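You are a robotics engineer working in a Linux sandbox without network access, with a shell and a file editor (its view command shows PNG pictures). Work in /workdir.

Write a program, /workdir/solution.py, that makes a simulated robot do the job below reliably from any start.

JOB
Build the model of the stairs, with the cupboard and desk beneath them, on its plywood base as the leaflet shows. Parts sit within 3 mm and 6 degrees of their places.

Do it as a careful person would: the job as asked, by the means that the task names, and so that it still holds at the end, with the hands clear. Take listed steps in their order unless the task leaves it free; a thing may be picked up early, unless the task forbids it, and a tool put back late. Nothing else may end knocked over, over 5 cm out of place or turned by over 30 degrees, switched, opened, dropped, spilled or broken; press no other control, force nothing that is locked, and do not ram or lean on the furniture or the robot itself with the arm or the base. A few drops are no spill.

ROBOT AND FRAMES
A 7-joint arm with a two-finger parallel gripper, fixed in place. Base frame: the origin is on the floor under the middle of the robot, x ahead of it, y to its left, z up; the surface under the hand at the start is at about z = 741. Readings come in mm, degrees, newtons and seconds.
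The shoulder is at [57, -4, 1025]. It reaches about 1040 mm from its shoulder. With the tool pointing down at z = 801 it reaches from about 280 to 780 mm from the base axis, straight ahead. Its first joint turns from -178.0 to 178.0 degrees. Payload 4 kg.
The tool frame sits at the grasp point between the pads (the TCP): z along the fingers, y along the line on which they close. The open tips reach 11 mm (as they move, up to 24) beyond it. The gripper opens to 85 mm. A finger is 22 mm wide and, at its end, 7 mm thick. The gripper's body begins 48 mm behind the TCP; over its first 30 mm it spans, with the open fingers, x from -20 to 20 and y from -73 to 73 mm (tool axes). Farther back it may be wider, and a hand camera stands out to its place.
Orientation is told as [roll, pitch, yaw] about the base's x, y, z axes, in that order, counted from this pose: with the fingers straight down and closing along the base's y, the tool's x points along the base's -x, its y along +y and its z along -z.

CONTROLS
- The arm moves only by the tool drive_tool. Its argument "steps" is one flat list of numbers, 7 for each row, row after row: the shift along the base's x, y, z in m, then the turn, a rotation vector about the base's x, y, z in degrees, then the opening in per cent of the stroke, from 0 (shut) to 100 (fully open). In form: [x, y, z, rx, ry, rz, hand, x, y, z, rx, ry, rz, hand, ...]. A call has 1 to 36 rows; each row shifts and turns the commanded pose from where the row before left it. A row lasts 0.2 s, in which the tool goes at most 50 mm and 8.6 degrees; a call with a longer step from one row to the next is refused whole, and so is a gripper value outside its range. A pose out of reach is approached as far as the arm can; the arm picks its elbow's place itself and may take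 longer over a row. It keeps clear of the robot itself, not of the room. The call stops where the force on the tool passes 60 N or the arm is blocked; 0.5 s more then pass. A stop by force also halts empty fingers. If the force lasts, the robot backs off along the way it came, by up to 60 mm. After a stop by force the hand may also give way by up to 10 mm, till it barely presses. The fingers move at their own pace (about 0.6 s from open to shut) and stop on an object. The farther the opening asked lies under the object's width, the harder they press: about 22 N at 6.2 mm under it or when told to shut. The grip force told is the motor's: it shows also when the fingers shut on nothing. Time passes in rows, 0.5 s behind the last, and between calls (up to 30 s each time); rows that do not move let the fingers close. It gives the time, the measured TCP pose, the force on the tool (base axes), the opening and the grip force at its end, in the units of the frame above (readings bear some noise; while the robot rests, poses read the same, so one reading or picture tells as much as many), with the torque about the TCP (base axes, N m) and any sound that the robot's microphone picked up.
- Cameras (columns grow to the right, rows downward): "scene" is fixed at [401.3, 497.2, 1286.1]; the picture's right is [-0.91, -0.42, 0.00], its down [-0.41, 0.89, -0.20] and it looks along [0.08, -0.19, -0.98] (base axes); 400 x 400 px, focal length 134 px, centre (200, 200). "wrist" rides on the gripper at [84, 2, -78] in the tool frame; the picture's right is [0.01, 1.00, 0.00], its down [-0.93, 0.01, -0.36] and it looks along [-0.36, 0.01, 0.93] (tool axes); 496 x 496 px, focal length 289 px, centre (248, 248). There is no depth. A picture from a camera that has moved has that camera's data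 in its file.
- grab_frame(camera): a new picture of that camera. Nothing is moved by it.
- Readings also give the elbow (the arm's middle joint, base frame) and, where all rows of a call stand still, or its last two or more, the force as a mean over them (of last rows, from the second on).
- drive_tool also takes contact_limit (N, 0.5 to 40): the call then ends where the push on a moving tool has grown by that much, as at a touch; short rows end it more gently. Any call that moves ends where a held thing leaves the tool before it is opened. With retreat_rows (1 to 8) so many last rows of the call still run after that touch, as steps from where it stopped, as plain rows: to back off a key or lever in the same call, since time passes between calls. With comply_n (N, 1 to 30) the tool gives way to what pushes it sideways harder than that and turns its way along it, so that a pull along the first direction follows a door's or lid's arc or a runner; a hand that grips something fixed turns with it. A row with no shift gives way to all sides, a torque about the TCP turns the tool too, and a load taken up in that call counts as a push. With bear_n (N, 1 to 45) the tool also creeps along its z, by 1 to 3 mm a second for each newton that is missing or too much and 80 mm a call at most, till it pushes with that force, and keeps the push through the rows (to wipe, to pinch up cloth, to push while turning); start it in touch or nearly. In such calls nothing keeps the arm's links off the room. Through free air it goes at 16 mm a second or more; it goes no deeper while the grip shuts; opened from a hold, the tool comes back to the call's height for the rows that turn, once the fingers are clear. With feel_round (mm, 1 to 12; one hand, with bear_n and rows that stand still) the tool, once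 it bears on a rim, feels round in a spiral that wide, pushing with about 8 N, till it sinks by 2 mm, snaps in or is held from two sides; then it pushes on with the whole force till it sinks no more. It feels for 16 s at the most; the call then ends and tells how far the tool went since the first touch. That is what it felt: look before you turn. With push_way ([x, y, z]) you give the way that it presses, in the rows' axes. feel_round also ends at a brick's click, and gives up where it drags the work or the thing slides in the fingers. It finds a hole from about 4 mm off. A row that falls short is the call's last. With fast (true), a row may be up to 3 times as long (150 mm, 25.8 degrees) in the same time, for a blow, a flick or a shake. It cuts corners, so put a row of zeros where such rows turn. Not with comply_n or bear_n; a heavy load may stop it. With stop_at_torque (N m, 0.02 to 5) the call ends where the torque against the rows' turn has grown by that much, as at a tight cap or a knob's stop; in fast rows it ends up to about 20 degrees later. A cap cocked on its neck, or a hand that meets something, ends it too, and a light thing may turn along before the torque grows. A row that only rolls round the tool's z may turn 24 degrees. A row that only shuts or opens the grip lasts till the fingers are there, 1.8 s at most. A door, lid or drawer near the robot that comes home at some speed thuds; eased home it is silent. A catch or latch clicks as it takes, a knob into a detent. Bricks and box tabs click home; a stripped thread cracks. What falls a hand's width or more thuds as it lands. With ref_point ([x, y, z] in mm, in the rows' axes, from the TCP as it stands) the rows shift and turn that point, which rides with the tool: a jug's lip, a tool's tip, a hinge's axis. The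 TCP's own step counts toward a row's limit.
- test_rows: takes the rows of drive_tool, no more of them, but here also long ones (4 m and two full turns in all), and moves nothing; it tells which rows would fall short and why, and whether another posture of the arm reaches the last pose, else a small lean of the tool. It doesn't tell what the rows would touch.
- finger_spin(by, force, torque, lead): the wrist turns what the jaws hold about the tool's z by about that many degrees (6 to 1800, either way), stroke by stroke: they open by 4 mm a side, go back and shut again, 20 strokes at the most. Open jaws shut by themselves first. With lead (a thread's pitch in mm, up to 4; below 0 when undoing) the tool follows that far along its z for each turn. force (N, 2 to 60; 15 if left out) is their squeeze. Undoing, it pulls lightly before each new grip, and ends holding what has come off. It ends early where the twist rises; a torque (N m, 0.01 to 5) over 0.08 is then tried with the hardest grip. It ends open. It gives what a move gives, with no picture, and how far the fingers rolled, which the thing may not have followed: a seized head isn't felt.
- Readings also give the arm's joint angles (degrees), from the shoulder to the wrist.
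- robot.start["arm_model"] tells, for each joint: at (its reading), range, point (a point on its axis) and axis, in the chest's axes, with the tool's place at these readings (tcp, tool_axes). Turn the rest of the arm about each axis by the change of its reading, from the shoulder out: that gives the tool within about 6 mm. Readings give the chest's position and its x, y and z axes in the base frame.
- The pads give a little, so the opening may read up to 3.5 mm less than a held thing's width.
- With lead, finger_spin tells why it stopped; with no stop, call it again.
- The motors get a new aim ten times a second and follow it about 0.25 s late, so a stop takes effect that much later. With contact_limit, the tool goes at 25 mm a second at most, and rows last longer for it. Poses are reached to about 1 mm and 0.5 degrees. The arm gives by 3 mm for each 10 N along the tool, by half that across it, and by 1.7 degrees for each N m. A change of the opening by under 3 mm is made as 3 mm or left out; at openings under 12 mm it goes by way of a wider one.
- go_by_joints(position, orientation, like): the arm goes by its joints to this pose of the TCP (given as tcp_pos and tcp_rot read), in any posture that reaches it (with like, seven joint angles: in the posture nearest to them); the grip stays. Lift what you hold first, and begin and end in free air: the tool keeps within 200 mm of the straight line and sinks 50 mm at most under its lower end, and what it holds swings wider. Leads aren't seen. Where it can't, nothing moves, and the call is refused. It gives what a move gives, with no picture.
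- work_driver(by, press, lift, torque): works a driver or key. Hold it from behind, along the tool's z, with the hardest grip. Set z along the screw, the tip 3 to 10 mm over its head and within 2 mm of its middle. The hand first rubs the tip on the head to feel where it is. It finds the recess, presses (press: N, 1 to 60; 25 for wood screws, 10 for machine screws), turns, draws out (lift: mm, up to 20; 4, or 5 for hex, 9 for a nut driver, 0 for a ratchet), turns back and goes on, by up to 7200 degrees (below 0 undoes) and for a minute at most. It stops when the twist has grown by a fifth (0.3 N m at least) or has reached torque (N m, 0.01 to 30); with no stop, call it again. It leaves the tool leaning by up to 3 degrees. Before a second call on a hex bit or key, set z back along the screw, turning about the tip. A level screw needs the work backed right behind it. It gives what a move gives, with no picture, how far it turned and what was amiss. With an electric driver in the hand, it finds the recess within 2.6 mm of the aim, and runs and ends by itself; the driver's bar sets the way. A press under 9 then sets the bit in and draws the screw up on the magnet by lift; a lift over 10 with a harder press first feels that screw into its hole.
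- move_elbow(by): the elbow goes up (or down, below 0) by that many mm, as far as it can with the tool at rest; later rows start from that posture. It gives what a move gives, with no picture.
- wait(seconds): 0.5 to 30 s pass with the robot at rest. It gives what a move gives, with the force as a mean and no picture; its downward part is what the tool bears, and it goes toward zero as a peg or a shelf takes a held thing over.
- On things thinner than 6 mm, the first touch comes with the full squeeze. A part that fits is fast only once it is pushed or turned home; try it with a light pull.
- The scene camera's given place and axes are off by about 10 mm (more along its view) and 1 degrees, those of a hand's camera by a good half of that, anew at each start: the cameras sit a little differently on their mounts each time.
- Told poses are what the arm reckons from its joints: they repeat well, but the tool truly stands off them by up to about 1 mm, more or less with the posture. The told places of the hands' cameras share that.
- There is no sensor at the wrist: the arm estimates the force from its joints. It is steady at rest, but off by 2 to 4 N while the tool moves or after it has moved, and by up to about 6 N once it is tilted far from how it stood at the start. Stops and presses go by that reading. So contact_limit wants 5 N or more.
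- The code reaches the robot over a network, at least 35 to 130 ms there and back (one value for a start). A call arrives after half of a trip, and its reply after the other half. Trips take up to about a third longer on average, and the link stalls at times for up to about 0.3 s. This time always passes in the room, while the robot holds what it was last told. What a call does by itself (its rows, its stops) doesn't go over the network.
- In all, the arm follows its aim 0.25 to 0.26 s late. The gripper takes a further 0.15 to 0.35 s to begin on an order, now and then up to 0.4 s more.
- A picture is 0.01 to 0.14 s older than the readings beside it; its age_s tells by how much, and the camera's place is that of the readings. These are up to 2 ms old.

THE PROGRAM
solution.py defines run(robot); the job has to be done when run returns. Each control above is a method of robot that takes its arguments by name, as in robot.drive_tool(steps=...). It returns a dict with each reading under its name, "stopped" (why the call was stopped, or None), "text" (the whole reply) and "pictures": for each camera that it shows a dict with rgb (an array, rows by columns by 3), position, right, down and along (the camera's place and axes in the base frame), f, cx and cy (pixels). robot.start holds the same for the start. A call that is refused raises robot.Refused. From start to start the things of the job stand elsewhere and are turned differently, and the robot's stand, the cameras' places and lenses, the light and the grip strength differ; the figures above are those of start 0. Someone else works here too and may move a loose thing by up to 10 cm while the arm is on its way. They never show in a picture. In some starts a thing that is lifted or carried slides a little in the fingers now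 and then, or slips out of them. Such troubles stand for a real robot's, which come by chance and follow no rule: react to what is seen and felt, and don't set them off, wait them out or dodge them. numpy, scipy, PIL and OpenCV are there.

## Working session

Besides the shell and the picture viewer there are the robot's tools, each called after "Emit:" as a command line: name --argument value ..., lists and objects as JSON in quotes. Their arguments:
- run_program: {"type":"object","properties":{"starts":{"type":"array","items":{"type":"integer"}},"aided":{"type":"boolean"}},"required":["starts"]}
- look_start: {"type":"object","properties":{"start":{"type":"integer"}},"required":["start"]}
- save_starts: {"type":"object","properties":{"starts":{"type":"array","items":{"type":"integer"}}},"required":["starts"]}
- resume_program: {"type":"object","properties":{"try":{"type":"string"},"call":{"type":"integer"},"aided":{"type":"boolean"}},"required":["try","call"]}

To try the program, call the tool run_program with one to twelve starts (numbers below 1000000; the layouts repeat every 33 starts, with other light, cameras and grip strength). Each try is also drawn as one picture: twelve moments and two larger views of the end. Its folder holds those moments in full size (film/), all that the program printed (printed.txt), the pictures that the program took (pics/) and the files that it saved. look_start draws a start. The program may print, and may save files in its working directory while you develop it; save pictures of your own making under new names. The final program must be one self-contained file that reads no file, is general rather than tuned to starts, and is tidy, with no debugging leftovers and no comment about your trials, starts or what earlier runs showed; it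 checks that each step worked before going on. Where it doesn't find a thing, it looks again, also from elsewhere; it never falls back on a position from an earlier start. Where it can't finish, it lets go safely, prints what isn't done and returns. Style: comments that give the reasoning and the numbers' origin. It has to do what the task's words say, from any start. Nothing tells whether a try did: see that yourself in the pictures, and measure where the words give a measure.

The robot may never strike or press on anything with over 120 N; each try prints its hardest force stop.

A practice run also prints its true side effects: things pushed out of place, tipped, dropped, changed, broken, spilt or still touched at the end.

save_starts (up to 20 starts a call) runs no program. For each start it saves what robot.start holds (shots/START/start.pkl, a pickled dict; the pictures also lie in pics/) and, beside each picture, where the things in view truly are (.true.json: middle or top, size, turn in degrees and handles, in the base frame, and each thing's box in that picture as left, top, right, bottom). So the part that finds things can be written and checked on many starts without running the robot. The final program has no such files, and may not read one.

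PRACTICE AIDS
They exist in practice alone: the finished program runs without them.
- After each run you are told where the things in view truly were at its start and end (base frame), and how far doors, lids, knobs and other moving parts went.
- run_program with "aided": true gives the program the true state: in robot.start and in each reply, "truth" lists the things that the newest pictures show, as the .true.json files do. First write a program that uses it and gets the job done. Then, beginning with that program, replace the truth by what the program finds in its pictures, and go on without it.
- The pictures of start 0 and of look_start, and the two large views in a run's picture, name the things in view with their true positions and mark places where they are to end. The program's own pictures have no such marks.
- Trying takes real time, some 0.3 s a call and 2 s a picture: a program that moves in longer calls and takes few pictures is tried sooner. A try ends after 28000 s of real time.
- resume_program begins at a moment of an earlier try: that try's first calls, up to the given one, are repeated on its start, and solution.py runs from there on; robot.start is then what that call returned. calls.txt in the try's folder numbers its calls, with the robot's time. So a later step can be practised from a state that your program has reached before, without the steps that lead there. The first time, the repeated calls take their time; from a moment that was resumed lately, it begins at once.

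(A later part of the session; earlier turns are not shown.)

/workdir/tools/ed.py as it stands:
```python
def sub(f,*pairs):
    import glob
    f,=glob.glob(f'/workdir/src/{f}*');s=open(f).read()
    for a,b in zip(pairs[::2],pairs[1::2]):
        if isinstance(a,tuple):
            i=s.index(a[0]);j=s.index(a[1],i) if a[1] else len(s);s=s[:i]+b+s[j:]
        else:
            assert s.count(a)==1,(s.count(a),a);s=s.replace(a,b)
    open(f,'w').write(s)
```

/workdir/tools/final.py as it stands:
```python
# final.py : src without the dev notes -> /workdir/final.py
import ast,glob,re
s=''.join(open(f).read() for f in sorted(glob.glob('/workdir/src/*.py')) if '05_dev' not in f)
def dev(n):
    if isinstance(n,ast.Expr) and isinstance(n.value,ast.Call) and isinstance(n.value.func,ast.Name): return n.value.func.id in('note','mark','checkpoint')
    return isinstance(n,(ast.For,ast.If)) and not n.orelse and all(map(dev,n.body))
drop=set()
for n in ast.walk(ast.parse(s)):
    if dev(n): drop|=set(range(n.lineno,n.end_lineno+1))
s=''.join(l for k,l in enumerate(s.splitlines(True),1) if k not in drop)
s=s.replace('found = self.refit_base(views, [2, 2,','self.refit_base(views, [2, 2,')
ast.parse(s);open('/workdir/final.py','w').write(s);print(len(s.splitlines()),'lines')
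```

```bash
cd /workdir; sed -n 1480,1900p final.py
```

```text
        best = (np.inf, None)
        for choice in sorted(cost, key=cost.get):
            if cost[choice] >= best[0]:
                break
            T = hand_axes(heading + choice[0], slant + choice[1] - 21)
            T = pose(point - apply(T @ camera, (distance + choice[2]) * EZ)) @ T
            if slack(T) > 2 and abs(posture(T)[0][4]) < 100 and room.hand_gap(T, cloud) > 13:
                hidden = np.mean(~in_sight(sights, (T @ camera)[:3, 3], blockers))
                if cost[choice] + 8 * hidden < best[0]:
                    corners = self.route(T)
                    best = (cost[choice] + 8 * hidden, corners) if corners else best
        if best[1] is None:
            raise Trouble("the camera cannot be brought there")
        self.travel(best[1][-1], best[1])
        if self.arm.grip < STROKE:        # open fingers hide least
            self.arm.set_grip(STROKE)
        return self.arm.view()


# ----------------------------------------------------------------------------
# Getting to know the bench: the base, the camera's mount, the leaflet, the parts.
# ----------------------------------------------------------------------------

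BENCH_Z = 741.0        # as told, give or take a centimetre

# Till they have been found, parts as high as a string may stand anywhere round the base, and the leaflet behind it.
UNSEEN = [Shape("white", [solid], spacing=100.0) for solid in (
    fitting(-360, 90, 380, 680, 170), fitting(350, 90, 360, 680, 115), fitting(0, -170, 340, 160, 115),
    Solid([(x, y, z - BASE_THICK) for x in (-380, 380) for y, z in ((70, 0), (220, 270), (430, 270), (430, 0))]))]


class Finder(Mover):

    def heading(self, angle):
        """A bearing in the model frame as a bearing in the robot's."""
        return bearing(self.base[:2, 0]) + angle

    def find_base(self):
        """With the hand's camera, from high above. The fixed camera tells where to look first."""
        guesses = [base_in(View(self.arm.picture("scene")))[1]]
        guesses += [turn(azimuth * EZ) @ shift(580, 0, BENCH_Z) @ turn(-90 * EZ) for azimuth in range(80, -60, -25)]
        self.arm.unfold()
        for self.base in guesses:
            spot = self.base[:3, 3]
            score, self.base = base_in(self.look_at(spot, 420, bearing(spot - SHOULDER), 5))
            if score > 0.62:
                return
        raise Trouble("the plywood base cannot be found")

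    def refit_base(self, views, freedom, mount_freedom, reaches=(6, 4, 2.5, 1.5, 1.5)):
        found = fit(BASE, self.base, views, freedom, pose(self.base[:3, 3]), self.things()[1:], reaches, mount_freedom)
        self.base, self.arm.mount[:] = found.pose, self.arm.mount @ found.mount
        return found

    def calibrate(self):
        """The camera sits some 5 mm off its told place. Views of the base from all sides show by how much."""
        arm = self.arm
        views = [self.look_at(self.base[:3, 3], 310, self.heading(90))]
        self.refit_base(views, [8, 8, 8, 1e-4, 1e-4, 2], 1e-4, (10, 6, 4, 2.5, 1.5))
        for x, distance, angle, slant in ((0, 310, 220, 21), (-30, 290, 170, 5), (0, 300, -40, 21), (40, 240, 10, 40),
                                          (-50, 215, 0, 21), (60, 215, 90, 21), (55, 215, 180, 21)):
            views.append(self.look_at(apply(self.base, x * EX), distance, self.heading(angle), slant))
            self.refit_base(views, [5, 5, 5, 1e-4, 1e-4, 1], [5, 5, 5, 0.7, 0.7, 0.7], (14, 10, 6, 4, 2.5, 1.5))

        # Pictures tell the camera's height over the base, but only a touch tells the fingers'.
        arm.try_strength()
        arm.set_grip(13)
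        above = self.base @ shift(45, -10, tip_reach(arm.grip) + 14) @ hand_axes(180)
        self.travel(above)
        if arm.drive(straight(above, shift(z=-24) @ above, 1.5), contact_limit=6):
            raise Trouble("the base is not where it seems to be")
        error = shift(z=apply(inv(self.base) @ arm.tool, tip_reach(arm.opening) * EZ)[2])
        arm.glide([above])
        told = above @ arm.camera
        self.base, arm.mount[:] = error @ self.base, inv(told) @ error @ told @ arm.mount
        self.refit_base(views, [2, 2, 1e-4, 1e-4, 1e-4, 0.5], [2, 2, 2, 0.3, 0.3, 0.3])

    def overview(self):
        """Pictures of the whole mat from above, and closer ones from the side of the slender posts in their rack."""
        spots = [(x, -130) for x in (0, -220, -420)] + [(x, 110) for x in (-420, -220, 0, 200, 380)]
        spots = apply(self.top, [(x, y, 0) for x, y in spots + [(380, -130), (200, -130)]])
        posts = apply(self.base, POST_RACK.centre + [(-60, 0, 50), (60, 0, 50)])
        return ([self.look_at(spot, 340, bearing(spot - SHOULDER), 8) for spot in spots]
                + [self.look_at(spot, 210, self.heading(90), 35) for spot in posts])

    def find_leaflet(self, views):
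        """The hand has to keep off the leaflet. Its lower corners are bright inside and dark outside."""
        rim = [(x, 0, 0, 1) for x in range(-195, 196, 39)]
        rim += [(210 * s, h, -s, 0) for s in (-1, 1) for h in (15, 35, 55)]
        x, h, dx, dh = np.transpose(rim)
        sheet = shift(z=5.4) @ turn(60 * EX)
        inside, outside = (apply(sheet, np.c_[x + step * dx, h + step * dh, 0 * x]) for step in (6, -6))
        places = np.array(list(itertools.product(range(-200, 200, 5), range(70, 300, 4), [0])))
        scored = []
        for yaw in np.arange(-30, 30.1, 1.5):
            points = apply(self.top, apply(turn(yaw * EZ), np.array([inside, outside]))[:, None] + places[:, None])
            score = np.zeros(len(places))
            for view in views:
                uv = view.project(points)
                (a, a_free), (b, b_free) = ([sample(image, p) for image in (view.rgb[..., 1], view.free)] for p in uv)
                score += (np.log((a + 9.0) / (b + 9.0)).clip(-0.7, 0.7) * (a_free & b_free)).sum(1)
            scored.append((score.max(), self.top @ shift(*places[score.argmax()]) @ turn(yaw * EZ)))
        start = max(scored, key=lambda s: s[0])[1]
        found = fit(LEAFLET, start, views, [5, 5, 0.5, 0.3, 0.3, 2], pose(start[:3, 3]))
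        self.leaflet = found.pose

    def blot_known(self, views):
        """The leaflet's drawings look like parts, and the handrail's rounded corners like a tread's edge."""
        for view in views:
            view.unblot()
            view.blot_edges(self.blockers())
            for shape, T in self.things():
                if shape in (LEAFLET, RAIL):
                    view.blot_out(shape, T)

    def may_rest(self, shape, T, margin):
        """Whether a shape would touch something that can bear it, give or take the margin, and have the room."""
        bearers = Room([thing for thing in self.blockers() if thing[0] is not LEAFLET], self.top)
        points = apply(T, shape.cloud)
        height, off_bench = bearers.height(points), apply(inv(self.top) @ T, shape.centre)[1] < MAT_Y[0] - 10
        borne = height > -margin and min(height, bearers.gap(points)) < margin
        if off_bench or not borne or overlaps(shape, T, self.things()):
            return False
        # What cuts through a board is not freed by a small shift. An upright part may stand in a slot or a hole.
        boards = Room([thing for thing in bearers.obstacles if thing[0].flat_sided], self.top)
        return T[2, 2] > 0.9 or any(boards.gap(points + 0.7 * margin * unit(np.array(way))) > -0.7
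                                    for way in itertools.product((0, 1, -1), repeat=3))

    def matches(self, survey, shape, rests, keep):
        """(score, pose) for the places where a shape may lie as in one of the rests, the best first."""
        blockers, scored = self.blockers(), []
        for rest in rests:
            upright_post = not shape.flat_sided and rest[2, 2] > 0.9
            starts = survey.candidates(shape, rest, 0 if upright_post else 360, 4 * keep)
            for T in itertools.islice((T for T in starts if self.may_rest(shape, T, 12)), keep):
                near = best_views(survey.views, shape, T, blockers)
                scored += [rate(shape, T, near, blockers, tilted) for tilted in (False, True)]
        return sorted(scored, key=lambda s: -s[0])

    def find_parts(self, views):
        """Give poses to as many parts as the views show."""
        # Parts with more features go first, so that a plainer shape is not laid on them.
        survey = Survey(views, self.top, MAT_X, MAT_Y)
        for kind in (OPEN_STRINGS, WALL_STRINGS, CUPBOARDS, WELLS, RAILS, NEWELS, BALUSTERS, TREADS, LIDS, LEGS):
            self.blot_known(views)
            wanted = [p for p in self.parts if p.kind is kind]
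            for score, T in self.matches(survey, kind.shape, kind.rests, len(wanted) + 6):
                if self.may_rest(kind.shape, T, 6):
                    if not wanted or score < min(0.45, 0.6 * kind.clear):
                        break
                    wanted.pop(0).pose = kind.nearest_twin(T, self.top @ kind.rests[0])

    def hunt(self, part, views, xs, ys):
        """The score and the pose of the best match for a part that may lie on any face, anywhere, or be propped up."""
        kind, shape, place = part.kind, part.shape, self.base @ part.place
        survey, blockers, best = Survey(views, self.top, xs, ys), self.blockers(), (0.0, None)
        self.blot_known(views)

        def lying(heights):
            return [shift(z=height) @ face for face in kind.faces for height in heights]

        def rounds():
            """By its edges, or at its place; level on the mat, a rack or the base; level on the model."""
            starts = Sketch(views, self.top, blockers).candidates(shape, 16)
            scored = [rate(shape, T, best_views(views, shape, T, blockers), blockers, True) for T in starts]
            yield distinct(shape, [s for s in scored if self.may_rest(shape, s[1], 8)], 3) + [place]
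            yield distinct(shape, self.matches(survey, shape, kind.rests + lying((0, 9, 18)), 3), 4)
            model = Survey(views, self.top, *np.transpose([BASE.low - 60, BASE.high + 60])[:2])
            yield distinct(shape, self.matches(model, shape, lying(range(30, 180, 13)), 2), 3)
        for starts in rounds():
            for start in starts:
                score, T = polish(shape, start, best_views(views, shape, start, blockers), blockers)
                if score > best[0] and (norm((T - place)[:3, 3]) < 9 or self.may_rest(shape, T, 4)):
                    best = score, T
            if best[0] > 0.82 * kind.clear:
                break
        return best

    def look_round(self, spot, distance):
        return [self.look_at(spot, distance, bearing(spot - SHOULDER) + side, 25) for side in (-80, 0, 80)]

    def look_model_over(self):
        """Pictures of the model from its open sides."""
        return [self.look_at(apply(self.base, (x, -20, z)), 270, self.heading(angle), slant) for x, z, angle, slant in
                ((-50, 70, -140, 50), (40, 50, -100, 65), (60, 50, -30, 65), (50, 170, -60, 45))]

    def refresh(self, views, xs, ys):
        """A part that falls or is pushed may shift its loose neighbours. Follow those that the views show."""
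        for part in [p for p in self.parts if p.pose is not None and not p.fitted]:
            was, part.pose = part.pose, None
            self.blot_known(views)
            if sum(view.shows(apply(was, part.shape.skin), self.blockers()).mean() for view in views) > 1.5:
                score, T = rate(part.shape, was, views, self.blockers(), True)
                if score < 0.6 * part.kind.clear:
                    score, T = self.hunt(part, views, xs, ys)
                if score > 0.75 * part.kind.clear and norm(apply(T - was, part.shape.centre)) > 2:
                    was = part.kind.nearest_twin(T, was)
            part.pose = was

    def search(self, part, last):
        """Look round the place where a part was last, and failing that everywhere. A close look has to confirm it."""
        def patch(spot, half):
            return [(middle - half, middle + half) for middle in apply(inv(self.top), spot)[:2]]
        views, best = [], (0.0, None)
        for nearby in (True, False, False)[last is None:]:
            if nearby:
                spot = apply(self.top, apply(inv(self.top) @ last, part.shape.centre) * (1, 1, 0.4))
                views, area = self.look_round(spot, 320), patch(spot, 220)
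                self.refresh(views, *area)
            elif len(views) < 10:
                views, area = views + self.look_model_over() + self.overview(), (MAT_X, MAT_Y)
            score, T = self.hunt(part, views, *area)
            if score > 0.3:
                spot = apply(T, part.shape.centre)
                views += self.look_round(spot, 150 + part.shape.radius)
                best = max(best, self.hunt(part, views[-3:], *patch(spot, part.shape.radius + 30)), key=lambda s: s[0])
            if best[0] > 0.75 * part.kind.clear:
                break
        return best

    def find_again(self, part):
        with self.warily(part):
            last, part.pose, part.fitted = part.pose, None, False
            score, T = self.search(part, last)
        if score < 0.62 * part.kind.clear:
            raise Stuck(f"the {part.kind.name} cannot be found")
        part.pose = part.kind.nearest_twin(T, self.top if last is None else last)


def base_in(view):
    """The score and the pose of the best match for the whole base in one picture. Its open side faces the robot."""
    survey = Survey([view], shift(z=BENCH_Z), (0, 850), (-600, 800))
    starts = [T @ turn(half * EZ) for T in survey.candidates(BASE, shift(z=BASE_THICK), 360, 5) for half in (0, 180)]
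    fits = [fit(BASE, T @ shift(x, 0, z), [view], [9, 9, 10, 1e-4, 1e-4, 3], reaches=(4, 3, 2, 1.5, 1.5))
            for T in starts if apply(inv(T), SHOULDER)[1] < 0 for x in (-8, 0, 8) for z in (-15, 0, 15)]
    scores = [f.support * colour_match(BASE, f.pose, [view], enough=0.4) * view.shows(apply(f.pose, BASE.skin)).mean()
              for f in fits]
    return max(scores), fits[np.argmax(scores)].pose


def rate(shape, T, views, blockers, tilted):
    """Fit a shape and score it by its edges and its colour. A free tilt flatters the fit, so it costs a little."""
    tilt = 5 if tilted else 0.2
    found = fit(shape, T, views, [3, 3, 3, tilt, tilt, 4], None, blockers, (4, 3, 2, 1.5, 1.5))
    colour = colour_match(shape, found.pose, views, blockers, 0.6)
    return found.support * colour * ramp(found.count, 0, 60) - 0.03 * tilted, found.pose


def polish(shape, T, views, blockers):
    """Like rate, from a rough start: turn, tip and shift the shape for as long as that betters its score."""
    best, gain = rate(shape, T, views, blockers, True), 1.0
    while gain > 0.01:
        score, T = best
        centre = apply(T, shape.centre)
        moves = [(turn(yaw * EZ, centre), False) for yaw in (0, 180)]
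        if shape.flat_sided:
            moves += [(turn(roll * T[:3, :3] @ shape.long_axis, centre), True) for roll in range(30, 360, 30)]
        moves += [(turn(angle * axis, centre), True) for angle in (12, 28) for axis in circle(0, 0, 0, 1, 6)]
        moves += [(pose(step * axis), True) for step in (-7, 7) for axis in T[:3, :3].T]
        if shape.radius > 50:          # one end may be right while the other is a pin's length off
            half = shape.radius * T[:3, :3] @ shape.long_axis
            level = unit(np.cross(half, EZ))
            moves += [(turn(np.degrees(4.5 / shape.radius) * way * axis, centre + end), True)
                      for end in (half, -half) for axis in (level, unit(np.cross(half, level))) for way in (1, -1)]
        best = max([best] + [rate(shape, M @ T, views, blockers, tilted) for M, tilted in moves], key=lambda s: s[0])
        gain = best[0] - score
    return best


def overlaps(shape, T, things):
    """Whether a shape would reach into one of the things, or lie under it."""
    points = apply(T, shape.skin[::2])
    inside = np.any([other.distance(apply(inv(U), points)) < -0.7 for other, U in things], 0)
    same = any(norm(apply(U, other.centre) - apply(T, shape.centre)) < 12 for other, U in things)
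    return same or inside.mean() > 0.12 or in_sight(points, points[0] + 1e3 * EZ, things).mean() < 0.3


def best_views(views, shape, T, blockers):
    """The four views that show most of a shape, the best last."""
    points = apply(T, shape.skin[::4])
    return sorted(views, key=lambda view: view.shows(points, blockers).mean() / norm(view.eye - points.mean(0)))[-4:]


# ----------------------------------------------------------------------------
# Taking parts.
# ----------------------------------------------------------------------------

Access = collections.namedtuple("Access", "cost twin opening stop", defaults=[None] * 3)
Plan = collections.namedtuple("Plan", "cost grip pick place")
Stop = collections.namedtuple("Stop", "cost release rest put")
NO_ACCESS = Access(np.inf)


def best_plan(kind, picks, places):
    """The grip that best serves both for taking a part and for putting it down, or None."""
    best = Plan(np.inf, None, None, None)
    for k, grip in enumerate(kind.grips):
        if grip.cost + 1 < best.cost and grip.cost + picks(k).cost < best.cost:
            best = min(best, Plan(grip.cost + picks(k).cost + places(k).cost, grip, picks(k), places(k)),
                       key=lambda plan: plan.cost)
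    return best if best.grip else None


class Picker(Finder):

    def access(self, room, T, kind, grip, sides, least):
        """The best way for the hand to hold a part at pose T by a grip, and to come or go with open fingers."""
        unseen = bool(kind.ends) and not self.arm.shows(apply(inv(grip.pose), kind.ends)).any()
        options, doubt = [], 4 * unseen + self.tries[id(grip)] ** 2 / 4
        for k, twin in enumerate(kind.twins):
            tool = T @ twin @ grip.pose
            # The tips may skim the mat: the arm gives way by a millimetre for 2 N.
            if norm(wrist_of(tool)) > LONGEST or room.height(apply(tool, finger_cloud(grip.width))) < -1.2:
                continue
            spare = min(slack(tool), slack(shift(z=kind.entry + 22) @ tool), slack(tool @ shift(z=-35)))
            if spare > 0:
                off_side = min((abs(wrap(bearing(tool[:2, 0]) - self.heading(s))) for s in sides), default=0)
                j5, _, j7 = np.abs(posture(tool)[0][4:])
                awkward = angle_between(tool[:3, 2], -EZ) / 60 + ramp(j5, 80, 120) + j7 / 300 + ramp(spare, 20, 0)
                reversed_ = k > 0 and kind.shape.flat_sided
                options.append((awkward + off_side / 60 + 1.2 * reversed_ + doubt, twin, tool))
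        best = NO_ACCESS
        for cost, twin, tool in sorted(options, key=lambda option: option[0]):
            way = [tool @ shift(z=-back) for back in (0, 12, 24, 40)]
            if cost < best.cost and room.gap(apply(tool, finger_cloud(grip.width))) > 0.2 and all(
                    room.arm_gap(U) > 0 for U in way[::3]):
                for play in (8, 5, 3):
                    opening = grip.width + 2 * play
                    gap = min(play, *(room.gap(apply(U, finger_cloud(opening))) for U in way))
                    if room.height(apply(tool, finger_cloud(opening))) > -1.5 and gap > least:
                        best = min(best, Access(cost + 4 / (gap + 0.5), twin, opening), key=lambda a: a.cost)
        return best

    def holds(self, part, T, room=None, sides=()):
        """The access to a part at pose T, as a function of the grip's number.

        `sides` are given for its place in the model. Elsewhere, fingers that keep missing it have to get more room.
        """
        room, least = room or self.room([part]), 0.5 + (0 if sides else 4 * ramp(self.misses, 1, 3))
        return functools.cache(lambda k: self.access(room, T, part.kind, part.kind.grips[k], sides, least))

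    def final_holds(self, part):
        holds = self.holds(part, self.base @ part.place @ part.release, sides=part.kind.camera)
        return lambda k: NO_ACCESS if part.kind.grips[k].rough else holds(k)

    def grip_cost(self, part, T, onward, room=None):
        """How hard it would be to pick a part up at pose T by a grip that gets it further."""
        plan = best_plan(part.kind, self.holds(part, T, room), onward)
        return plan.cost if plan else np.inf

    def remeasure(self, part, views):
        """Refine a resting part's pose. The newest view alone has to bear it out: the part may have been moved."""
        kind, shape, blockers = part.kind, part.shape, self.blockers([part])

        def scored(start):
            T = fit(shape, start, views, [4, 4, len(views), 1, 1, 4], blockers=blockers).pose
            return fit(shape, T, views[-1:], [0.3] * 6, blockers=blockers, reaches=(1.5,)).support, T
        score, T = scored(part.pose)
        if len(views) == 1:
            starts = [T] + [pose(d * way) @ part.pose for d in (7, 14) for way in circle(0, 0, 0, 1, 8)
                            if score < 0.8 * kind.clear]
            starts += [start @ kind.decoy for start in starts if kind.decoy is not None]
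            better, U = max(map(scored, starts), key=lambda s: s[0])
            if better > max(score + 0.05, 0.65 * kind.clear):
                part.pose = U
                raise Replan(f"the {kind.name} lies a little otherwise than it seemed to")
        if score < self.least_support(part):
            raise Trouble(f"the {kind.name} is not where it was")
        part.pose = T

    def pick(self, part, plan):
        arm, grip, self.handled = self.arm, plan.grip, part
        part.pose = part.pose @ plan.pick.twin
        self.tries[id(grip)] += 1

        # The camera on its way in cannot tell depth from a shift along the pads; a look from the side can.
        tool = part.pose @ grip.pose
        side = bearing(tool[:2, 0]) - np.copysign(80, posture(tool)[0][6])
        views = [self.look_at(apply(part.pose, part.shape.centre), 130 + part.shape.radius, side, 35, part)]
        self.remeasure(part, views)
        overlap = tip_reach(grip.width) - apply(inv(grip.pose), part.shape.cloud)[:, 2].min()
        back = shift(z=-min(overlap, 25) - 12)
        arm.set_grip(plan.pick.opening)
        self.travel(part.pose @ grip.pose @ back)
        views.append(arm.view())
        self.remeasure(part, views)

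        tool = part.pose @ grip.pose
        arrived = arm.drive([tool @ back] + straight(tool @ back, tool, 5), contact_limit=8)
        if arrived or norm((arm.tool - tool)[:3, 3]) < 2:
            arm.pinch(grip.width)
            if arm.finger_force < 12:         # it has turned to a narrower way across
                arm.pinch(arm.opening)
        if not max(grip.width - 4.5, arm.grip + 1.5) < arm.opening < grip.width + 2.5:
            self.misses += 1
            self.withdraw(plan.pick.opening)
            raise Trouble(f"the fingers did not close on the {part.kind.name}")
        self.held, self.taken = part, (part.pose, plan.pick.opening)
        off = apply(inv(arm.tool), tool[:3, 3]) * (1, 0, 1)         # across their faces the pads centre the part
        self.in_hand = self.gripped = pose(off) @ inv(grip.pose)

    def way_out(self):
        """The corners of the way by which a part that has just been gripped is lifted out of its rack.

        A string may stand jammed askew in one slot. Its other end is raised first, and swung into line with the slot.
        """
        start, part = self.arm.aim, self.held
        skew = (bearing(part.pose[:2, 0]) - self.heading(0)) % 180 - 90
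        for slot in apply(self.base, STRING_SLOTS):
            local = apply(inv(part.pose), slot[None])
            if part.kind in STRINGS and part.pose[2, 2] > 0.95 and abs(skew) > 3 and part.shape.distance(local)[0] < 0:
                raised = shift(z=3) @ turn(np.copysign(7, local[0, 0]) * part.pose[:3, 1], slot) @ start
                return [start, raised] + [turn(-skew * EZ, slot) @ T for T in (raised, shift(z=26) @ start)]
        return [start, shift(z=24) @ start]

    def carry(self, T):
        """Lift the part that has just been gripped, see that it has come along, and bring it to pose T."""
        arm, gripped, way = self.arm, self.gripped, self.way_out()
        corners = self.low_route(way[-1], T @ inv(gripped))
        arm.glide([U for A, B in zip(way, way[1:]) for U in straight(A, B, 6)])
        self.lift_clear()
```

```bash
cd /workdir; sed -n 1900,2230p final.py
```

```text
        self.lift_clear()
        as_planned = corners and self.gripped is gripped and norm((arm.aim - way[-1])[:3, 3]) < 3
        goal = T @ inv(self.in_hand)
        self.travel(goal, corners[:-1] + [goal] if as_planned else None)

    def withdraw(self, opening):
        """Open the fingers and draw them off the part."""
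        arm, (_, across, along) = self.arm, abs(self.arm.aim[2, :3])
        end = arm.aim @ shift(z=-35)
        arm.set_grip(opening)
        # A finger that lies under the part would take it along. So the hand opens on as that finger gains room.
        for _ in range(4 if across > 0.6 else 0):
            arm.drive([arm.aim @ shift(z=-2.5)])
            arm.set_grip(arm.grip + max(5 * along / across, 3.2))
        arm.glide(straight(arm.aim, end, 9))

    def let_go(self, opening):
        arm, part = self.arm, self.held
        part.pose, self.held = arm.tool @ self.in_hand, None
        arm.drive([pose(arm.tool[:3, 3], arm.aim[:3, :3])])      # the arm stops pushing before the fingers part
        self.withdraw(opening)

    def set_down(self, T, opening):
        """Lower the held part to a pose till it touches, and let go."""
        arm = self.arm
        self.travel(shift(z=30) @ T @ inv(self.in_hand))
        with contextlib.suppress(Trouble):
            self.measure_held()
        if self.held is not None:
            tool = T @ inv(self.in_hand)
            arm.drive(straight(shift(z=20) @ tool, shift(z=-6) @ tool, 2), contact_limit=5)
            self.let_go(opening)

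    def put_back(self):
        """Let go of the held part where it cannot fall: where it was taken, or else on whatever is under it."""
        arm = self.arm
        with contextlib.suppress(Trouble):
            self.set_down(*self.taken)
        if self.held is not None:
            arm.drive(straight(arm.aim, shift(z=self.top[2, 3] - arm.aim[2, 3]) @ arm.aim, 4), contact_limit=6)
            self.let_go(self.taken[1])

    def settled(self, shape, level):
        """How a part comes to rest on mat, racks and base, from a pose on the mat that may cut through them."""
        points = apply(inv(self.base) @ level, np.vstack([shape.cloud, shape.skin, shape.edges[:, 0]]))
        ground = np.full(len(points), -BASE_THICK)
        for bar in (bar for fixed in RACKS + [BASE] for bar in fixed.opaque):
            over = bar.distance(points * (1, 1, 0) + (1 - BASE_THICK) * EZ) < -0.7
            ground[over] = np.maximum(ground[over], bar.corners[:, 2].max())
        centre = apply(inv(self.base) @ level, shape.balance)
        arms = np.c_[np.ones(len(points)), (points - centre)[:, :2]]
        tips = [(-0.5, 0.5) if shape.flat_sided else (0, 0)] * 2
        lift, dx, dy = linprog([1, 0, 0], -arms, points[:, 2] - ground, bounds=[(None, None)] + tips).x
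        return self.base @ shift(z=lift) @ turn(np.degrees([dy, -dx, 0]), centre) @ inv(self.base) @ level

    def clearances(self, things):
        """A function that tells how far places (x, y) in the model frame are from the things or the bench's edge."""
        corner, cell = np.array([MAT_X[0], MAT_Y[0]]), 3
        bare = np.zeros((np.ptp(MAT_Y) // cell, np.ptp(MAT_X) // cell), np.uint8)
        bare[8:-8, 1:-1] = 1
        for shape, T in things:
            for solid in shape.solids:
                corners = (apply(inv(self.top) @ T, solid.corners)[:, :2] - corner) / cell
                cv2.fillConvexPoly(bare, cv2.convexHull(corners.round().astype(np.int32)), 0)
        distances = cell * cv2.distanceTransform(bare, cv2.DIST_L2, 5)
        return lambda places: sample(distances, (places - corner) / cell)

    def free_spots(self, part, rest, things, count):
        """For each heading, `count` places on the mat clear of the things, for a part lying as in `rest`.

        The best come first: roomy, within easy reach, off the bench's edge, and on the part's way to the model.
        """
        spots = np.array(list(itertools.product(range(-500, 501, 10), range(-170, 220, 10), [0])))
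        places, clearance, found = apply(self.top, spots), self.clearances(things), []
        drawbacks = (norm(places - part.pose[:3, 3]) / 150 + norm(spots) / 300 + 2 * ramp(spots[:, 1], -90, -170)
                     + (norm((places - SHOULDER)[:, :2]) / 100 - 5.2) ** 2)
        for R in (turn(yaw * EZ) for yaw in range(0, 360, 15)):
            free = clearance((spots[:, None] + apply(R @ rest, part.shape.wire[::2, 0]))[..., :2]).min(1)
            turned = norm(turn_between(part.pose, self.top @ R @ rest))
            cost = drawbacks + 25 / np.maximum(free - 6, 1e-3) + turned / 180
            for _ in range(count):
                n = cost.argmin()
                if cost[n] < 25:
                    found.append((cost[n], self.top @ pose(spots[n]) @ R))
                cost[norm(spots - spots[n]) < 90] = np.inf
        return [T for _, T in sorted(found, key=lambda option: option[0])]

    def stopovers(self, part):
        """Places to put a part down for a new grip, the best first: (pose at release, pose at rest)."""
        kind, shape = part.kind, part.shape
        if kind is RAILS:
            # The bar rights itself from 43 degrees, rolling 5 mm, so the hand need not lie down all the way. Balanced
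            # across the emptied post rack it leaves the lower finger most room to let go; the ladder is second best.
            others = Room(self.things([part]), self.top)
            for places, heading in (([(x, -180, 27, 6) for x in (300, 340, 260, 380, 220)], 90),
                                    ([(301, y, 15, 0) for y in (-10, 30, -50)], 0)):
                for roll, skew, (*place, spare), side, sign in itertools.product(
                        (33, 38), (0, 15, -15, 30, -30, 45, -45), places, (0, 180), (-1, 1)):
                    T = self.top @ pose(place) @ turn((heading + side + skew) * EZ)
                    rest = T @ shift(y=5 * sign) @ inv(RAIL_AXES)
                    if others.gap(apply(rest, shape.cloud)) > 12:
                        yield T @ shift(z=1.8 + spare) @ turn(sign * roll * EX) @ inv(RAIL_AXES), rest
        for k, (release, rest) in enumerate(kind.layings):
            for T in self.free_spots(part, rest, self.blockers([part]), 2 if k > 1 else 4):
                yield T @ release, T @ rest
        for face in kind.faces[1:] if kind in STRINGS else ():      # these may lie across a rack
            for T in self.free_spots(part, face, self.things([part]) + [(POST_RACK, self.base)], 3):
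                rest = self.settled(shape, T @ face)
                beside = (self.settled(shape, pose(off) @ T @ face) for off in circle(0, 0, 0, 6, 4))
                if all(norm(turn_between(rest, other)) < 2 for other in beside):
                    yield rest, rest

    def prospects(self, part, suits=lambda T: True):
        """How a part that is held by a grip gets to its place: straight, or by way of 1, 2 or 3 stopovers that suit.

        A fallen part may need more than one, for each turns it by a quarter at most.
        """
        room, prospects = self.room([part]), [self.final_holds(part)]
        stops = [Stop(k / 50, release, rest, self.holds(part, release, room))
                 for k, (release, rest) in enumerate(self.stopovers(part))]

        def by_a_stop(onward):
            @functools.cache
            def thence(n):
                cost = self.grip_cost(part, stops[n].rest, onward, room)
                return stops[n].cost + cost if cost < np.inf and suits(stops[n].rest) else np.inf

            @functools.cache
            def access(k):
                ways = (stop.put(k)._replace(cost=stop.put(k).cost + thence(n), stop=stop)
                        for n, stop in enumerate(stops) if stop.put(k).cost < np.inf and thence(n) < np.inf)
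                return min(itertools.islice(ways, 8), key=lambda way: way.cost, default=NO_ACCESS)
            return access
        for _ in range(3):
            prospects.append(by_a_stop(prospects[-1]))
        return prospects

    def any_prospect(self, part):
        prospects = self.prospects(part)
        return lambda k: next((onward(k) for onward in prospects if onward(k).cost < np.inf), NO_ACCESS)

    def regrip(self, part, suits=lambda T: True):
        """Move a part to a pose that suits and that brings it nearer to being fitted. False if there is no way."""
        here = self.holds(part, part.pose)
        for onward in self.prospects(part, suits)[1:]:
            plan = best_plan(part.kind, here, onward)
            if plan:
                release = plan.place.stop.release @ plan.place.twin
                self.pick(part, plan)
                self.carry(shift(z=30) @ release)
                self.set_down(release, plan.place.opening)
                part.pose = plan.place.stop.rest
                return True
        return False

    def clear_way(self, part):
        """Set aside one of up to two loose parts that keep the hand from this one. False if that would not help."""
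        def frees(others, T=None):
            """With the first of the others at pose T and the rest gone."""
            obstacles = self.room([part, *others]).obstacles + ([] if T is None else [(others[0].shape, T)])
            return self.grip_cost(part, part.pose, onward, Room(obstacles, self.top)) < np.inf
        onward, loose = self.any_prospect(part), [p for p in self.parts if not p.fitted and p.pose is not None]
        near = [p for p in loose if p is not part and norm((p.pose - part.pose)[:3, 3]) < p.shape.radius + 250]
        for count in (1, 2) if frees(near) else ():
            for others in itertools.permutations(near, count):
                if frees(others) and self.regrip(others[0], functools.partial(frees, others)):
                    return True
        return False


# ----------------------------------------------------------------------------
# Nudging a part that lies where no grip fits, with the fingers nearly shut.
# ----------------------------------------------------------------------------

# motions take the part, step by step, to `after`. A pusher has to be `aside` of its middle; None if none can do it.
Slide = collections.namedtuple("Slide", "cost name way aside motions before after")
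# The tool's path begins in free air over its second pose.
Stroke = collections.namedtuple("Stroke", "opening path presses")
NARROW = 13.0         # the least opening that the fingers go to directly


class Nudger(Picker):

    def slides(self, room, part):
        """Ways for a part to slide, roll or turn along which it meets nothing.

        A push through the middle goes straight. One at a distance y from it also turns the part, by y / r**2
        a millimetre, where r is the part's mean radius (the usual model of sliding with friction).
        """
        shape, T = part.shape, part.pose
        points, centre, spin = apply(T, shape.cloud), apply(T, shape.balance), np.degrees((0.55 * shape.radius) ** -2)
        level = turn(turn_onto(part.kind.up(T), EZ), centre) @ T
        level = shift(z=-room.height(apply(level, shape.corners))) @ level
        others = Room([thing for thing in room.obstacles if thing[0] not in RACKS + [BASE]], self.top)
        least, sunk = min(others.gap(points) - 0.5, 5), min(room.gap(points), 0) - 0.5
        stride, axis = 10 if shape.flat_sided else 5, min(level[:3, :3].T, key=lambda axis: abs(axis[2]))
        for side, share in itertools.product(range(0, 360, 45), (0, -0.6, 0.6, None)):
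            middle = pose(centre) @ turn((bearing(axis) + side) * EZ)
            if share is None and side < 90:
                aside, step = None, turn((10 if side else -10) * EZ)
            elif share is not None and side % 90 == 0:
                aside = share * apply(inv(middle), points)[:, 1].max()
                step = shift(x=stride) @ turn(-stride * aside * spin * EZ)
            elif share == 0 and shape.flat_sided:
                aside, step = None, shift(x=stride)
            else:
                continue
            step, motions, after = middle @ step @ inv(middle), [np.eye(4)], T
            for n in range(1, 6 if share else 19):
                motions, before = motions + [step @ motions[-1]], after
                after = self.settled(shape, motions[-1] @ level)
                if apply(after - before, shape.balance)[2] > 2 or others.gap(apply(after, shape.cloud)) < least:
                    after = step @ before       # it cannot lie down there, but may still be propped up
                    if room.gap(apply(after, shape.cloud)) < sunk:
                        break
                if self.off_mat(after) > self.off_mat(before) + 1:
                    break
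                if n in (2, 3, 4, 6, 9, 13, 18):
                    # Where a part is turned or ends propped up, the outcome is less sure.
                    doubt = (share != 0) + angle_between(part.kind.up(after), EZ) / 10
                    name = round(bearing(middle[:2, 0]) / 45) % 8, share
                    yield Slide(n / 5 + doubt, name, middle, aside, motions, before, after)

    def fingertips(self, way, opening):
        """The tool's poses, with the fingertips at the origin of `way`, in which the hand may nudge; upright first."""
        outward = np.cross(unit((way[:3, 3] - SHOULDER) * (1, 1, 0)), EZ)
        tilts = [outward * a for a in (0, 10, 20, 30, 40)]
        tilts += [way[:3, :3] @ v * a for a in (15, 30, 45) for v in circle(0, 0, 0, 1, 8)]
        return [pose(way[:3, 3]) @ turn(tilt) @ hand_axes(bearing(way[:2, 0]) + quarter) @ shift(z=-tip_reach(opening))
                for tilt in tilts for quarter in (180, 0, 90, 270)]

    def pushes(self, room, part, slide):
        """The strokes that would bring a slide about by pushing on the part's side."""
        fingers, ahead = finger_cloud(NARROW), slide.way[:3, 0]
        if slide.aside is None or part.kind.up(part.pose) @ ahead < -0.15:       # it would ride up
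            return
        local = apply(inv(slide.way) @ part.pose, part.shape.cloud)
        near = local[abs(local[:, 1] - slide.aside) < FINGER_WIDTH / 2]
        edge = near[near[:, 0] < near[:, 0].min() + 4].min(0)
        start = slide.way @ shift(edge[0], slide.aside + np.sign(slide.aside) * FINGER_WIDTH / 2, edge[2])
        foot, way_in = room.height(start[None, :3, 3]), np.vstack([fingers - back * EZ for back in (0, 15, 35)])

        def gap(tool):
            return part.shape.distance(apply(inv(part.pose) @ tool, way_in)).min()
        for tool, height in itertools.product(self.fingertips(start, NARROW), (max(foot - 3, 0), foot + 1.5)):
            tool = shift(z=height - room.height(apply(tool, fingers))) @ tool
            while slack(tool) > 0 and gap(tool) < 2.5:
                tool = pose(-1.5 * ahead) @ tool
            if gap(shift(z=-3) @ tool) > gap(tool) - 1.3:       # fingers that overhang a part would tip it over
                path = [pose((M @ start - start)[:3, 3] + 3.5 * ahead) @ tool for M in slide.motions]
                yield Stroke(NARROW, [tool @ shift(z=-35), tool] + path, False)

    def drags(self, room, part, slide):
        """The strokes that would bring a slide about by pressing on a low, level part.

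        It follows because the pads grip better than the mat. To turn it, both fingers have to press, and far apart.
        """
        shape, ahead, top = part.shape, slide.way[:3, 0], apply(part.pose, part.shape.corners)[:, 2].max()
        if slide.aside or top > self.top[2, 3] + 36 or angle_between(part.kind.up(part.pose), EZ) > 9:
            return
        turns = slide.motions[1][0, 0] < 0.999
        rolls = not shape.flat_sided and not turns and abs(part.pose[:3, 2] @ ahead) < 0.5
        offsets = (-8, -3, 2, 5, 8) if rolls else (0, 6, 12)
        for opening in (66, 36) if turns else (NARROW,):
            fingers = finger_cloud(opening)
            for tool, offset in itertools.product(self.fingertips(slide.way, opening), offsets):
                tips = apply(tool, fingers)
                tips = tips[tips[:, 2] < tips[:, 2].min() + 0.6]
                if slack(tool) < -15 or rolls and (np.ptp(tips @ ahead) < 20 or abs(tool[:3, 0] @ ahead) < 0.9):
                    continue
                dx, dy, _ = slide.way[:3, 3] - tips.mean(0) + offset * ahead
                tool = shift(dx, dy, top - tips[:, 2].min()) @ tool
                for _ in range(8):
                    gaps = shape.distance(apply(inv(part.pose) @ tool, fingers))
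                    tool = shift(z=-np.clip(gaps.min(), 0, 2 * shape.flat_sided)) @ tool
                if not turns or np.ptp(fingers[gaps < gaps.min() + 0.8, 1]) > opening:
                    # A post that rolls goes half as far as the fingers.
                    path = [(M @ M if rolls else M) @ tool for M in slide.motions]
                    yield Stroke(opening, [shift(z=25) @ tool] + path, True)

    def plan_nudge(self, part, surely):
        """The best slide and its stroke, or None. Unless it has to help surely, it need only give room or reach."""
        room, clearance, best = self.room([part]), self.clearances(self.blockers([part])), (np.inf, None)
        grip_cost = functools.partial(self.grip_cost, part, onward=self.any_prospect(part), room=room)

        def outlook(slide):
            if surely:        # best if it is enough even when it falls a step short
                cost = grip_cost(slide.after)
                return cost if np.isinf(cost) else np.clip(grip_cost(slide.before), cost, cost + 3)
            strain = abs(norm((slide.after[:3, 3] - SHOULDER)[:2]) - 550) / 20
            free = clearance(apply(inv(self.top) @ slide.after, part.shape.corners)[None, :, :2])
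            return 2 + strain + 20 * ramp(free, 60, 0).mean()

        def is_free(stroke):
            return all(slack(T) > 0 for T in stroke.path) and all(
                room.gap(apply(T, finger_cloud(stroke.opening))) > 0.5 and room.arm_gap(T) > 1 for T in stroke.path)
        for slide in sorted(self.slides(room, part), key=lambda slide: slide.cost):
            for presses, strokes in ((True, self.drags), (False, self.pushes)):
                # A part that is pressed on follows more truly than one that is pushed.
                cost = slide.cost + 1.5 * (not presses) + self.tries[slide.name, presses] ** 2 * (1 if surely else 4)
                stroke = cost + 2 < best[0] and next(filter(is_free, strokes(room, part, slide)), None)
                if stroke:
                    best = min(best, (cost + outlook(slide), (slide, stroke)), key=lambda option: option[0])
        return best[1]

    def nudge(self, part, surely=True):
        """Push or drag a part to where it can be gripped. False if there is no way to."""
        arm, plan = self.arm, self.plan_nudge(part, surely)
        if plan is None:
            return False
        (slide, (opening, (above, start, *path), presses)), self.handled = plan, part
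        self.tries[slide.name, presses] += 1
        arm.set_grip(opening)
        self.travel(above)
        self.remeasure(part, [arm.view()])
        if presses:
            arm.drive(straight(above, shift(z=-6) @ start, 2), contact_limit=5)
        else:
            arm.drive(straight(above, start, 5), contact_limit=8)
        short = (arm.tool - start)[2, 3]
        if short < 2.5:
            press = shift(z=presses * (short - 2.5))       # some 6 N
            arm.drive([press @ T for T in [start] * presses + path], contact_limit=15)
        clear = pose((0, 0, 5) if presses else -4 * slide.way[:3, 0]) @ arm.aim
        arm.glide([arm.aim, clear, clear, pose((above - start)[:3, 3]) @ clear])
        part.pose = slide.after
        self.find_again(part)
        return True


# ----------------------------------------------------------------------------
```

```bash
cd /workdir; sed -n 2230,2521p final.py
```

```text
# ----------------------------------------------------------------------------
# Building.
# ----------------------------------------------------------------------------

def is_small(part, off):
    """Whether an offset from a part's place lies well inside the job's 3 mm and 6 degrees."""
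    if part.kind is TREADS:         # till its post is in, it can swing on its pin as far as the next riser lets it
        off = turn(-np.clip(bearing(off[:2, 0]), -8, 8) * EZ, STRING_Y * EY) @ off
    angle = norm(turn_between(np.eye(4), off)) if part.shape.flat_sided else angle_between(off[:3, 2], EZ)
    return norm(apply(off, part.shape.centre) - part.shape.centre) < 2.5 and angle < 4


def leant(part, angle):
    """A stair part's pose in the model frame when the strings lean in their slots by an angle about x.

    The treads stay level and go along with the strings' steps; the posts lean about half as much.
    """
    x, y, z = part.place[:3, 3]
    if part.kind in STRINGS:
        return turn(angle * EX, (x, y, z)) @ part.place
    height = np.interp(x, STEP_X, STEP_Z)
    own = (part.kind is not TREADS) * EX / 2 - (part.kind is RAILS) * EZ * RISE / RUN
    return shift(0, -np.radians(angle) * height, 1) @ turn(angle * own, (x, y, height)) @ part.place


class Builder(Nudger):

    def sight(self, part, view):
        """The model frame as this view shows it, so that the arm's and the camera's errors cancel."""
        members = [(BASE, np.eye(4))] + [(p.shape, inv(self.base) @ p.pose) for p in self.parts if p.fitted]
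        found = fit(Group(members), self.base, [view], [1.5, 1.5, 0.3, 0.05, 0.05, 0.4], self.base @ part.place,
                    self.blockers(), (4, 2.5, 1.5, 1.5))
        return found.pose

    def swung(self, tread, view, model):
        """How far a tread's free hole is off the string's under it: till its post is in, it swings on its pin."""
        T, pivot = model @ inv(self.base) @ tread.pose, model @ tread.place @ shift(y=STRING_Y)
        freedom, blockers = [0.3, 0.3, 0.05, 0.05, 0.05, 3], self.blockers([tread])
        fits = [(fit(TREAD, turn(angle * EZ, pivot[:3, 3]) @ T, [view], freedom, pivot, blockers), angle)
                for angle in range(-9, 10, 3)]
        found, _ = max(fits, key=lambda tried: tried[0].support - abs(tried[1]) / 100)
        if found.support < 0.8 * self.least_support(tread):
            raise Trouble("the tread does not lie where the post has to go")
        if found.support > 0.6 * TREADS.clear:       # else it is seen too flat on to tell
            tread.pose = self.base @ inv(model) @ found.pose
        off = apply(inv(self.base @ tread.place) @ tread.pose, -STRING_Y * EY)[:2] + (0, STRING_Y)
        return off

    def seat(self, part, plan):
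        """Lower the held part onto its pins or into its slots. Where it stops high, lift it, look and aim anew."""
        arm, entry, model = self.arm, part.kind.entry, self.base
        place, home = part.place @ part.release @ plan.place.twin, min(entry / 3, 3)

        def tool_at(height, aside=(0, 0)):
            return model @ shift(*aside, height) @ place @ inv(self.in_hand)

        def height():
            self.check_hold()
            return (inv(model) @ arm.tool @ self.in_hand - place)[2, 3]
        # A tread goes down half a millimetre from the next riser, so a part arrives beside its way if that is roomier.
        room, cloud = self.room(), self.load()
        aside = max(itertools.product((0, -7, 7), repeat=2),
                    key=lambda aside: min(room.hand_gap(tool_at(entry + 16, aside), cloud), 8) - norm(aside) / 7)
        self.carry(tool_at(entry + 16, aside) @ self.in_hand)
        for attempt in range(4):
            view = self.measure_held()
            model = self.sight(part, view)
            mouth = np.zeros(2) if part.shape.flat_sided else self.swung(part.mates[0], view, model)
            arm.glide([tool_at(entry + 3, mouth)])
            self.check_hold()
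            if attempt == 0:          # the first look is from too high up to go by
                continue
            path = []
            if mouth.any():
                # The tenon enters the tread and then brings it round over the string's hole.
                path = straight(arm.aim, tool_at(entry - 3, mouth), 1.5)
                path += straight(path[-1], tool_at(entry - 4.5), 2) + [tool_at(entry - 4.5)]
            arm.drive(path + straight(path[-1] if path else arm.aim, tool_at(-7), 1.5), contact_limit=6)
            # Slots leave 0.3 mm a side, which is about as true as the arm lands. A steady push
            # comes before feeling round, for on a pin that has entered, that drags the string along.
            for search in ({}, {"feel_round": 2}):
                if height() > home:
                    arm.drive([arm.aim] * (2 if search else 7), bear_n=part.kind.push, push_way=[0, 0, -1], **search)
                    arm.aim = arm.tool
            if height() < home:
                return self.let_go(plan.place.opening)
            arm.glide([shift(z=max(entry - height(), 0) + 3) @ arm.aim])
        raise Trouble(f"the {part.kind.name} does not go in")

    def judge(self, part, T):
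        """Take it that a part is at pose T. It counts as fitted if that is its place and its mates are in."""
        goal = self.base @ part.place
        T = part.kind.nearest_twin(T, goal)
        part.fitted = is_small(part, inv(goal) @ T) and all(mate.fitted for mate in part.mates)
        part.pose = goal if part.fitted and part.kind is not TREADS else T
        return part.fitted

    def inspect(self, part):
        """See that the part is in its place. If the first glance leaves a doubt, look from all round.

        For the handrail it always does: it shows only the lower end.
        """
        view = self.arm.view()
        model, blockers = self.sight(part, view), self.blockers([part])
        found = fit(part.shape, model @ part.place, [view], [1, 1, 1, 1, 1, 2], blockers=blockers)
        plain = found.support > 0.8 * part.kind.clear and part.kind is not RAILS
        if plain and self.judge(part, self.base @ inv(model) @ found.pose):
            return
        with self.warily(part):
            views = self.look_round(apply(model @ part.place, part.shape.centre), 150 + part.shape.radius)
        score, T = polish(part.shape, model @ part.place, views, blockers)
        if score < 0.65 * part.kind.clear:
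            raise Trouble(f"the {part.kind.name} is not to be seen in its place")
        if not self.judge(part, T):
            self.review()
            raise Replan(f"the {part.kind.name} does not sit in its place")

    def check_lean(self, views):
        """The strings can tip by 7 degrees in their slots, and stay so. Where the wall string is hidden, treads tell."""
        stairs = [p for p in self.parts if p.fitted and p.kind in (*STRINGS, TREADS, BALUSTERS, NEWELS, RAILS)]
        if all(p.shape.flat_sided for p in stairs):         # only the posts tie the open string to the rest
            stairs = [p for p in stairs if p.kind is not OPEN_STRINGS]

        def support(angle):
            things, blockers = [(p.shape, self.base @ leant(p, angle)) for p in stairs], self.blockers(stairs)
            fits = [fit(shape, T, views, [0.5] * 6, None, blockers + [t for t in things if t[1] is not T], (2.5, 1.5))
                    for shape, T in things]
            return sum(f.support * f.count for f in fits) / (1 + sum(f.count for f in fits))
        supports = {angle: support(angle) for angle in (0, -7, -6, 6, 7)}
        angle = max(supports, key=supports.get)
        if supports[angle] > supports[0] + 0.15:
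            for part in stairs:
                part.pose, part.fitted = self.base @ leant(part, angle), False

    def review(self):
        """Look the model over, for a fall or a hard try may have upset a part that was in its place."""
        with self.warily():
            views = self.look_model_over()
        self.check_lean(views)
        for part in [p for p in self.parts if p.fitted]:
            blockers, least = self.blockers([part]), 0.65 * part.kind.clear
            found = fit(part.shape, part.pose, views, [1, 1, 1, 1, 1, 2], blockers=blockers)
            off = inv(self.base @ part.place) @ found.pose
            # Much is hidden by now, so a part has to be seen plainly to be off, or to be gone.
            if found.count > 80 and (found.support < least or not is_small(part, off)):
                score, T = polish(part.shape, part.pose, views, blockers)
                if score > max(least, min(found.support, least) + 0.1):
                    self.judge(part, T)
                elif found.support < least / 2:
                    self.find_again(part)
                    self.judge(part, part.pose)

    def straighten(self, part):
        """Right a string that leans in its slots without lifting it, for others may rest on it. Else False."""
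        arm, off = self.arm, inv(self.base @ part.place) @ part.pose
        if norm(off[:3, 3]) > 4 or norm(turn_between(np.eye(4), off)) > 12:
            return False
        along = [p for p in self.parts[::-1] if not p.fitted and p.pose is not None
                 and norm((p.pose - self.base @ p.place)[:3, 3]) < 35]
        treads, room = [p for p in along if part in p.mates], self.room(along)
        laden = any(part in p.mates and (p.fitted or p in along) for p in self.parts)
        if self.tries.total() > 1 and not laden:
            return False
        for handle in treads * (part.kind is WALL_STRINGS) + [part]:       # a tread brings it along by its pin
            place = self.base @ handle.place
            plan = best_plan(handle.kind, self.holds(handle, handle.pose), self.holds(handle, place, room))
            if plan:
                self.pick(handle, plan)
                tool = handle.kind.nearest_twin(place, handle.pose) @ inv(self.in_hand)
                arm.drive(straight(arm.aim, tool, 2) + straight(tool, shift(z=-5) @ tool, 1.5), contact_limit=10)
                self.let_go(plan.pick.opening)
                for other in along[::-1]:     # what leant with it has come back with it, as far as a look bears out
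                    self.judge(other, self.base @ other.place)
                self.review()
                return True
        if laden:
            raise Stuck(f"the {part.kind.name} leans where the hand cannot right it")
        return False

    def alike(self, part):
        """The loose parts that can stand in for a part. One that lies on the model or on another has to go first."""
        def on_top(p):
            points = apply(p.pose, p.shape.skin)
            return in_sight(points, points[0] - 1e4 * EZ, self.things([p])).mean() < 0.9
        loose = [p for p in self.parts if p.kind is part.kind and not p.fitted and p.pose is not None]
        return list(filter(on_top, loose)) or loose

    def choose(self, part):
        """Let the like part that is easiest to get at be this one. Gives its plan, or None."""
        final = self.final_holds(part)
        plans = [(best_plan(p.kind, self.holds(p, p.pose), final), p) for p in self.alike(part)]
        plan, best = min(plans, key=lambda option: option[0].cost if option[0] else np.inf)
        part.pose, best.pose = best.pose, part.pose
        return plan

    def bring_within_reach(self, part):
        """For a part that no grip takes straight to its place."""
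        moves = self.regrip, self.nudge, self.clear_way, functools.partial(self.nudge, surely=False)
        for move, T in itertools.product(moves, [p.pose for p in self.alike(part)]):
            other = next(p for p in self.parts if p.pose is T)
            part.pose, other.pose = other.pose, part.pose
            if move(part):
                return
        raise Stuck(f"the {part.kind.name} lies where the hand cannot take it")

    def strays(self, part):
        """Loose parts of other kinds that lie on the model and have to come off it first, the highest first."""
        def place(p):
            return apply(inv(self.base) @ p.pose, p.shape.centre)
        loose = [p for p in self.parts if p.kind is not part.kind and not p.fitted and p.pose is not None]
        return sorted((p for p in loose if (abs(place(p)) < BASE.high)[:2].all()), key=lambda p: -place(p)[2])

    def work_on(self, part):
        """Fit a part, or do the next thing that has to be done before it can be taken."""
        if not self.alike(part):
            self.find_again(part)
        if part.kind in STRINGS and self.straighten(part) or any(self.regrip(stray) for stray in self.strays(part)):
            return
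        plan = self.choose(part)
        if plan:
            self.pick(part, plan)
            self.seat(part, plan)
            self.inspect(part)
        else:
            self.bring_within_reach(part)

    def recover(self, part):
        """After trouble: put back what is held, find the part that was in work, and see to the model."""
        at_model = BASE.distance(apply(inv(self.base), self.arm.tool[None, :3, 3]) * (1, 1, 0))[0] < 100
        if self.held is not None:
            self.put_back()
        lost = part if self.handled is None or self.handled.fitted else self.handled
        self.find_again(lost)
        self.judge(lost, lost.pose)
        if at_model:
            self.review()

    def build(self):
        """Work on the first part that is not in its place, till a last look finds them all in."""
        turns, trouble, current = collections.Counter(), None, None
        for part in iter(lambda: next((p for p in self.parts if not p.fitted), None), None):
            turns[part] += 1
            if part is not current:
                current, self.tries, self.misses = part, collections.Counter(), 0
            if turns[part] > 24:
                raise Stuck(f"the {part.kind.name} could not be fitted")
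            try:
                if trouble is None or isinstance(trouble, Replan):
                    self.work_on(part)
                else:
                    self.recover(part)
                trouble = None
                if all(p.fitted for p in self.parts):
                    self.review()
            except Trouble as error:
                print(f"Trouble: {error}.")
                trouble = error
                if isinstance(error, Stuck):      # a fresh look or a tighter grip may help, but not many
                    turns[part], self.misses = turns[part] + 5, 0

    def stand_clear(self):
        """Let go of whatever is still held and take the hand away from the work."""
        if self.held is not None:
            self.put_back()
        if self.base is not None:
            self.rise()

    def prepare(self):
        self.find_base()
        self.unknown = UNSEEN
        self.calibrate()
        views = self.overview()
        self.find_leaflet(views)
        self.find_parts(views)
        for part in self.parts:
            if part.pose is None:
                with contextlib.suppress(Trouble):      # it may come to light as others are taken away
                    self.find_again(part)
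        self.unknown = []


def run(robot):
    builder = Builder(robot, leaflet_steps())
    try:
        builder.prepare()
        builder.build()
    except (Trouble, robot.Refused) as error:
        print(f"Stopped: {error}.")
    finally:
        builder.stand_clear()
    missing = [part.kind.name for part in builder.parts if not part.fitted]
    print(f"Not done; still to be fitted: {', '.join(missing)}." if missing else "All parts are seen in their places.")
```

```bash
cd /workdir/tools; python3 - <<'E'
from ed import sub
sub('90', '"""The strings can tip by 7 degrees in their slots, and stay so. Where the wall string is hidden, treads tell."""',
 '"""The strings can tip by 7 degrees in their slots and stay so. If the wall string is hidden, treads tell."""')
sub('00', '''Sizes are those of the kit and the hand as the pictures show them. The weights in the costs only rank choices
that have all passed the reach and clearance tests.''', '''Sizes are measured from the kit and the hand. The weights in the costs only rank choices that have all passed
the reach and clearance tests.''')
E
cd ..; python3 tools/final.py; awk 'length>120' final.py | wc -l; python3 -c "import ast;ast.parse(open('final.py').read())"; cp final.py solution.py; md5sum solution.py
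```

```text
2521 lines
0
d2c8fd566c47f4a64faca1eb5740c5f4  solution.py
```

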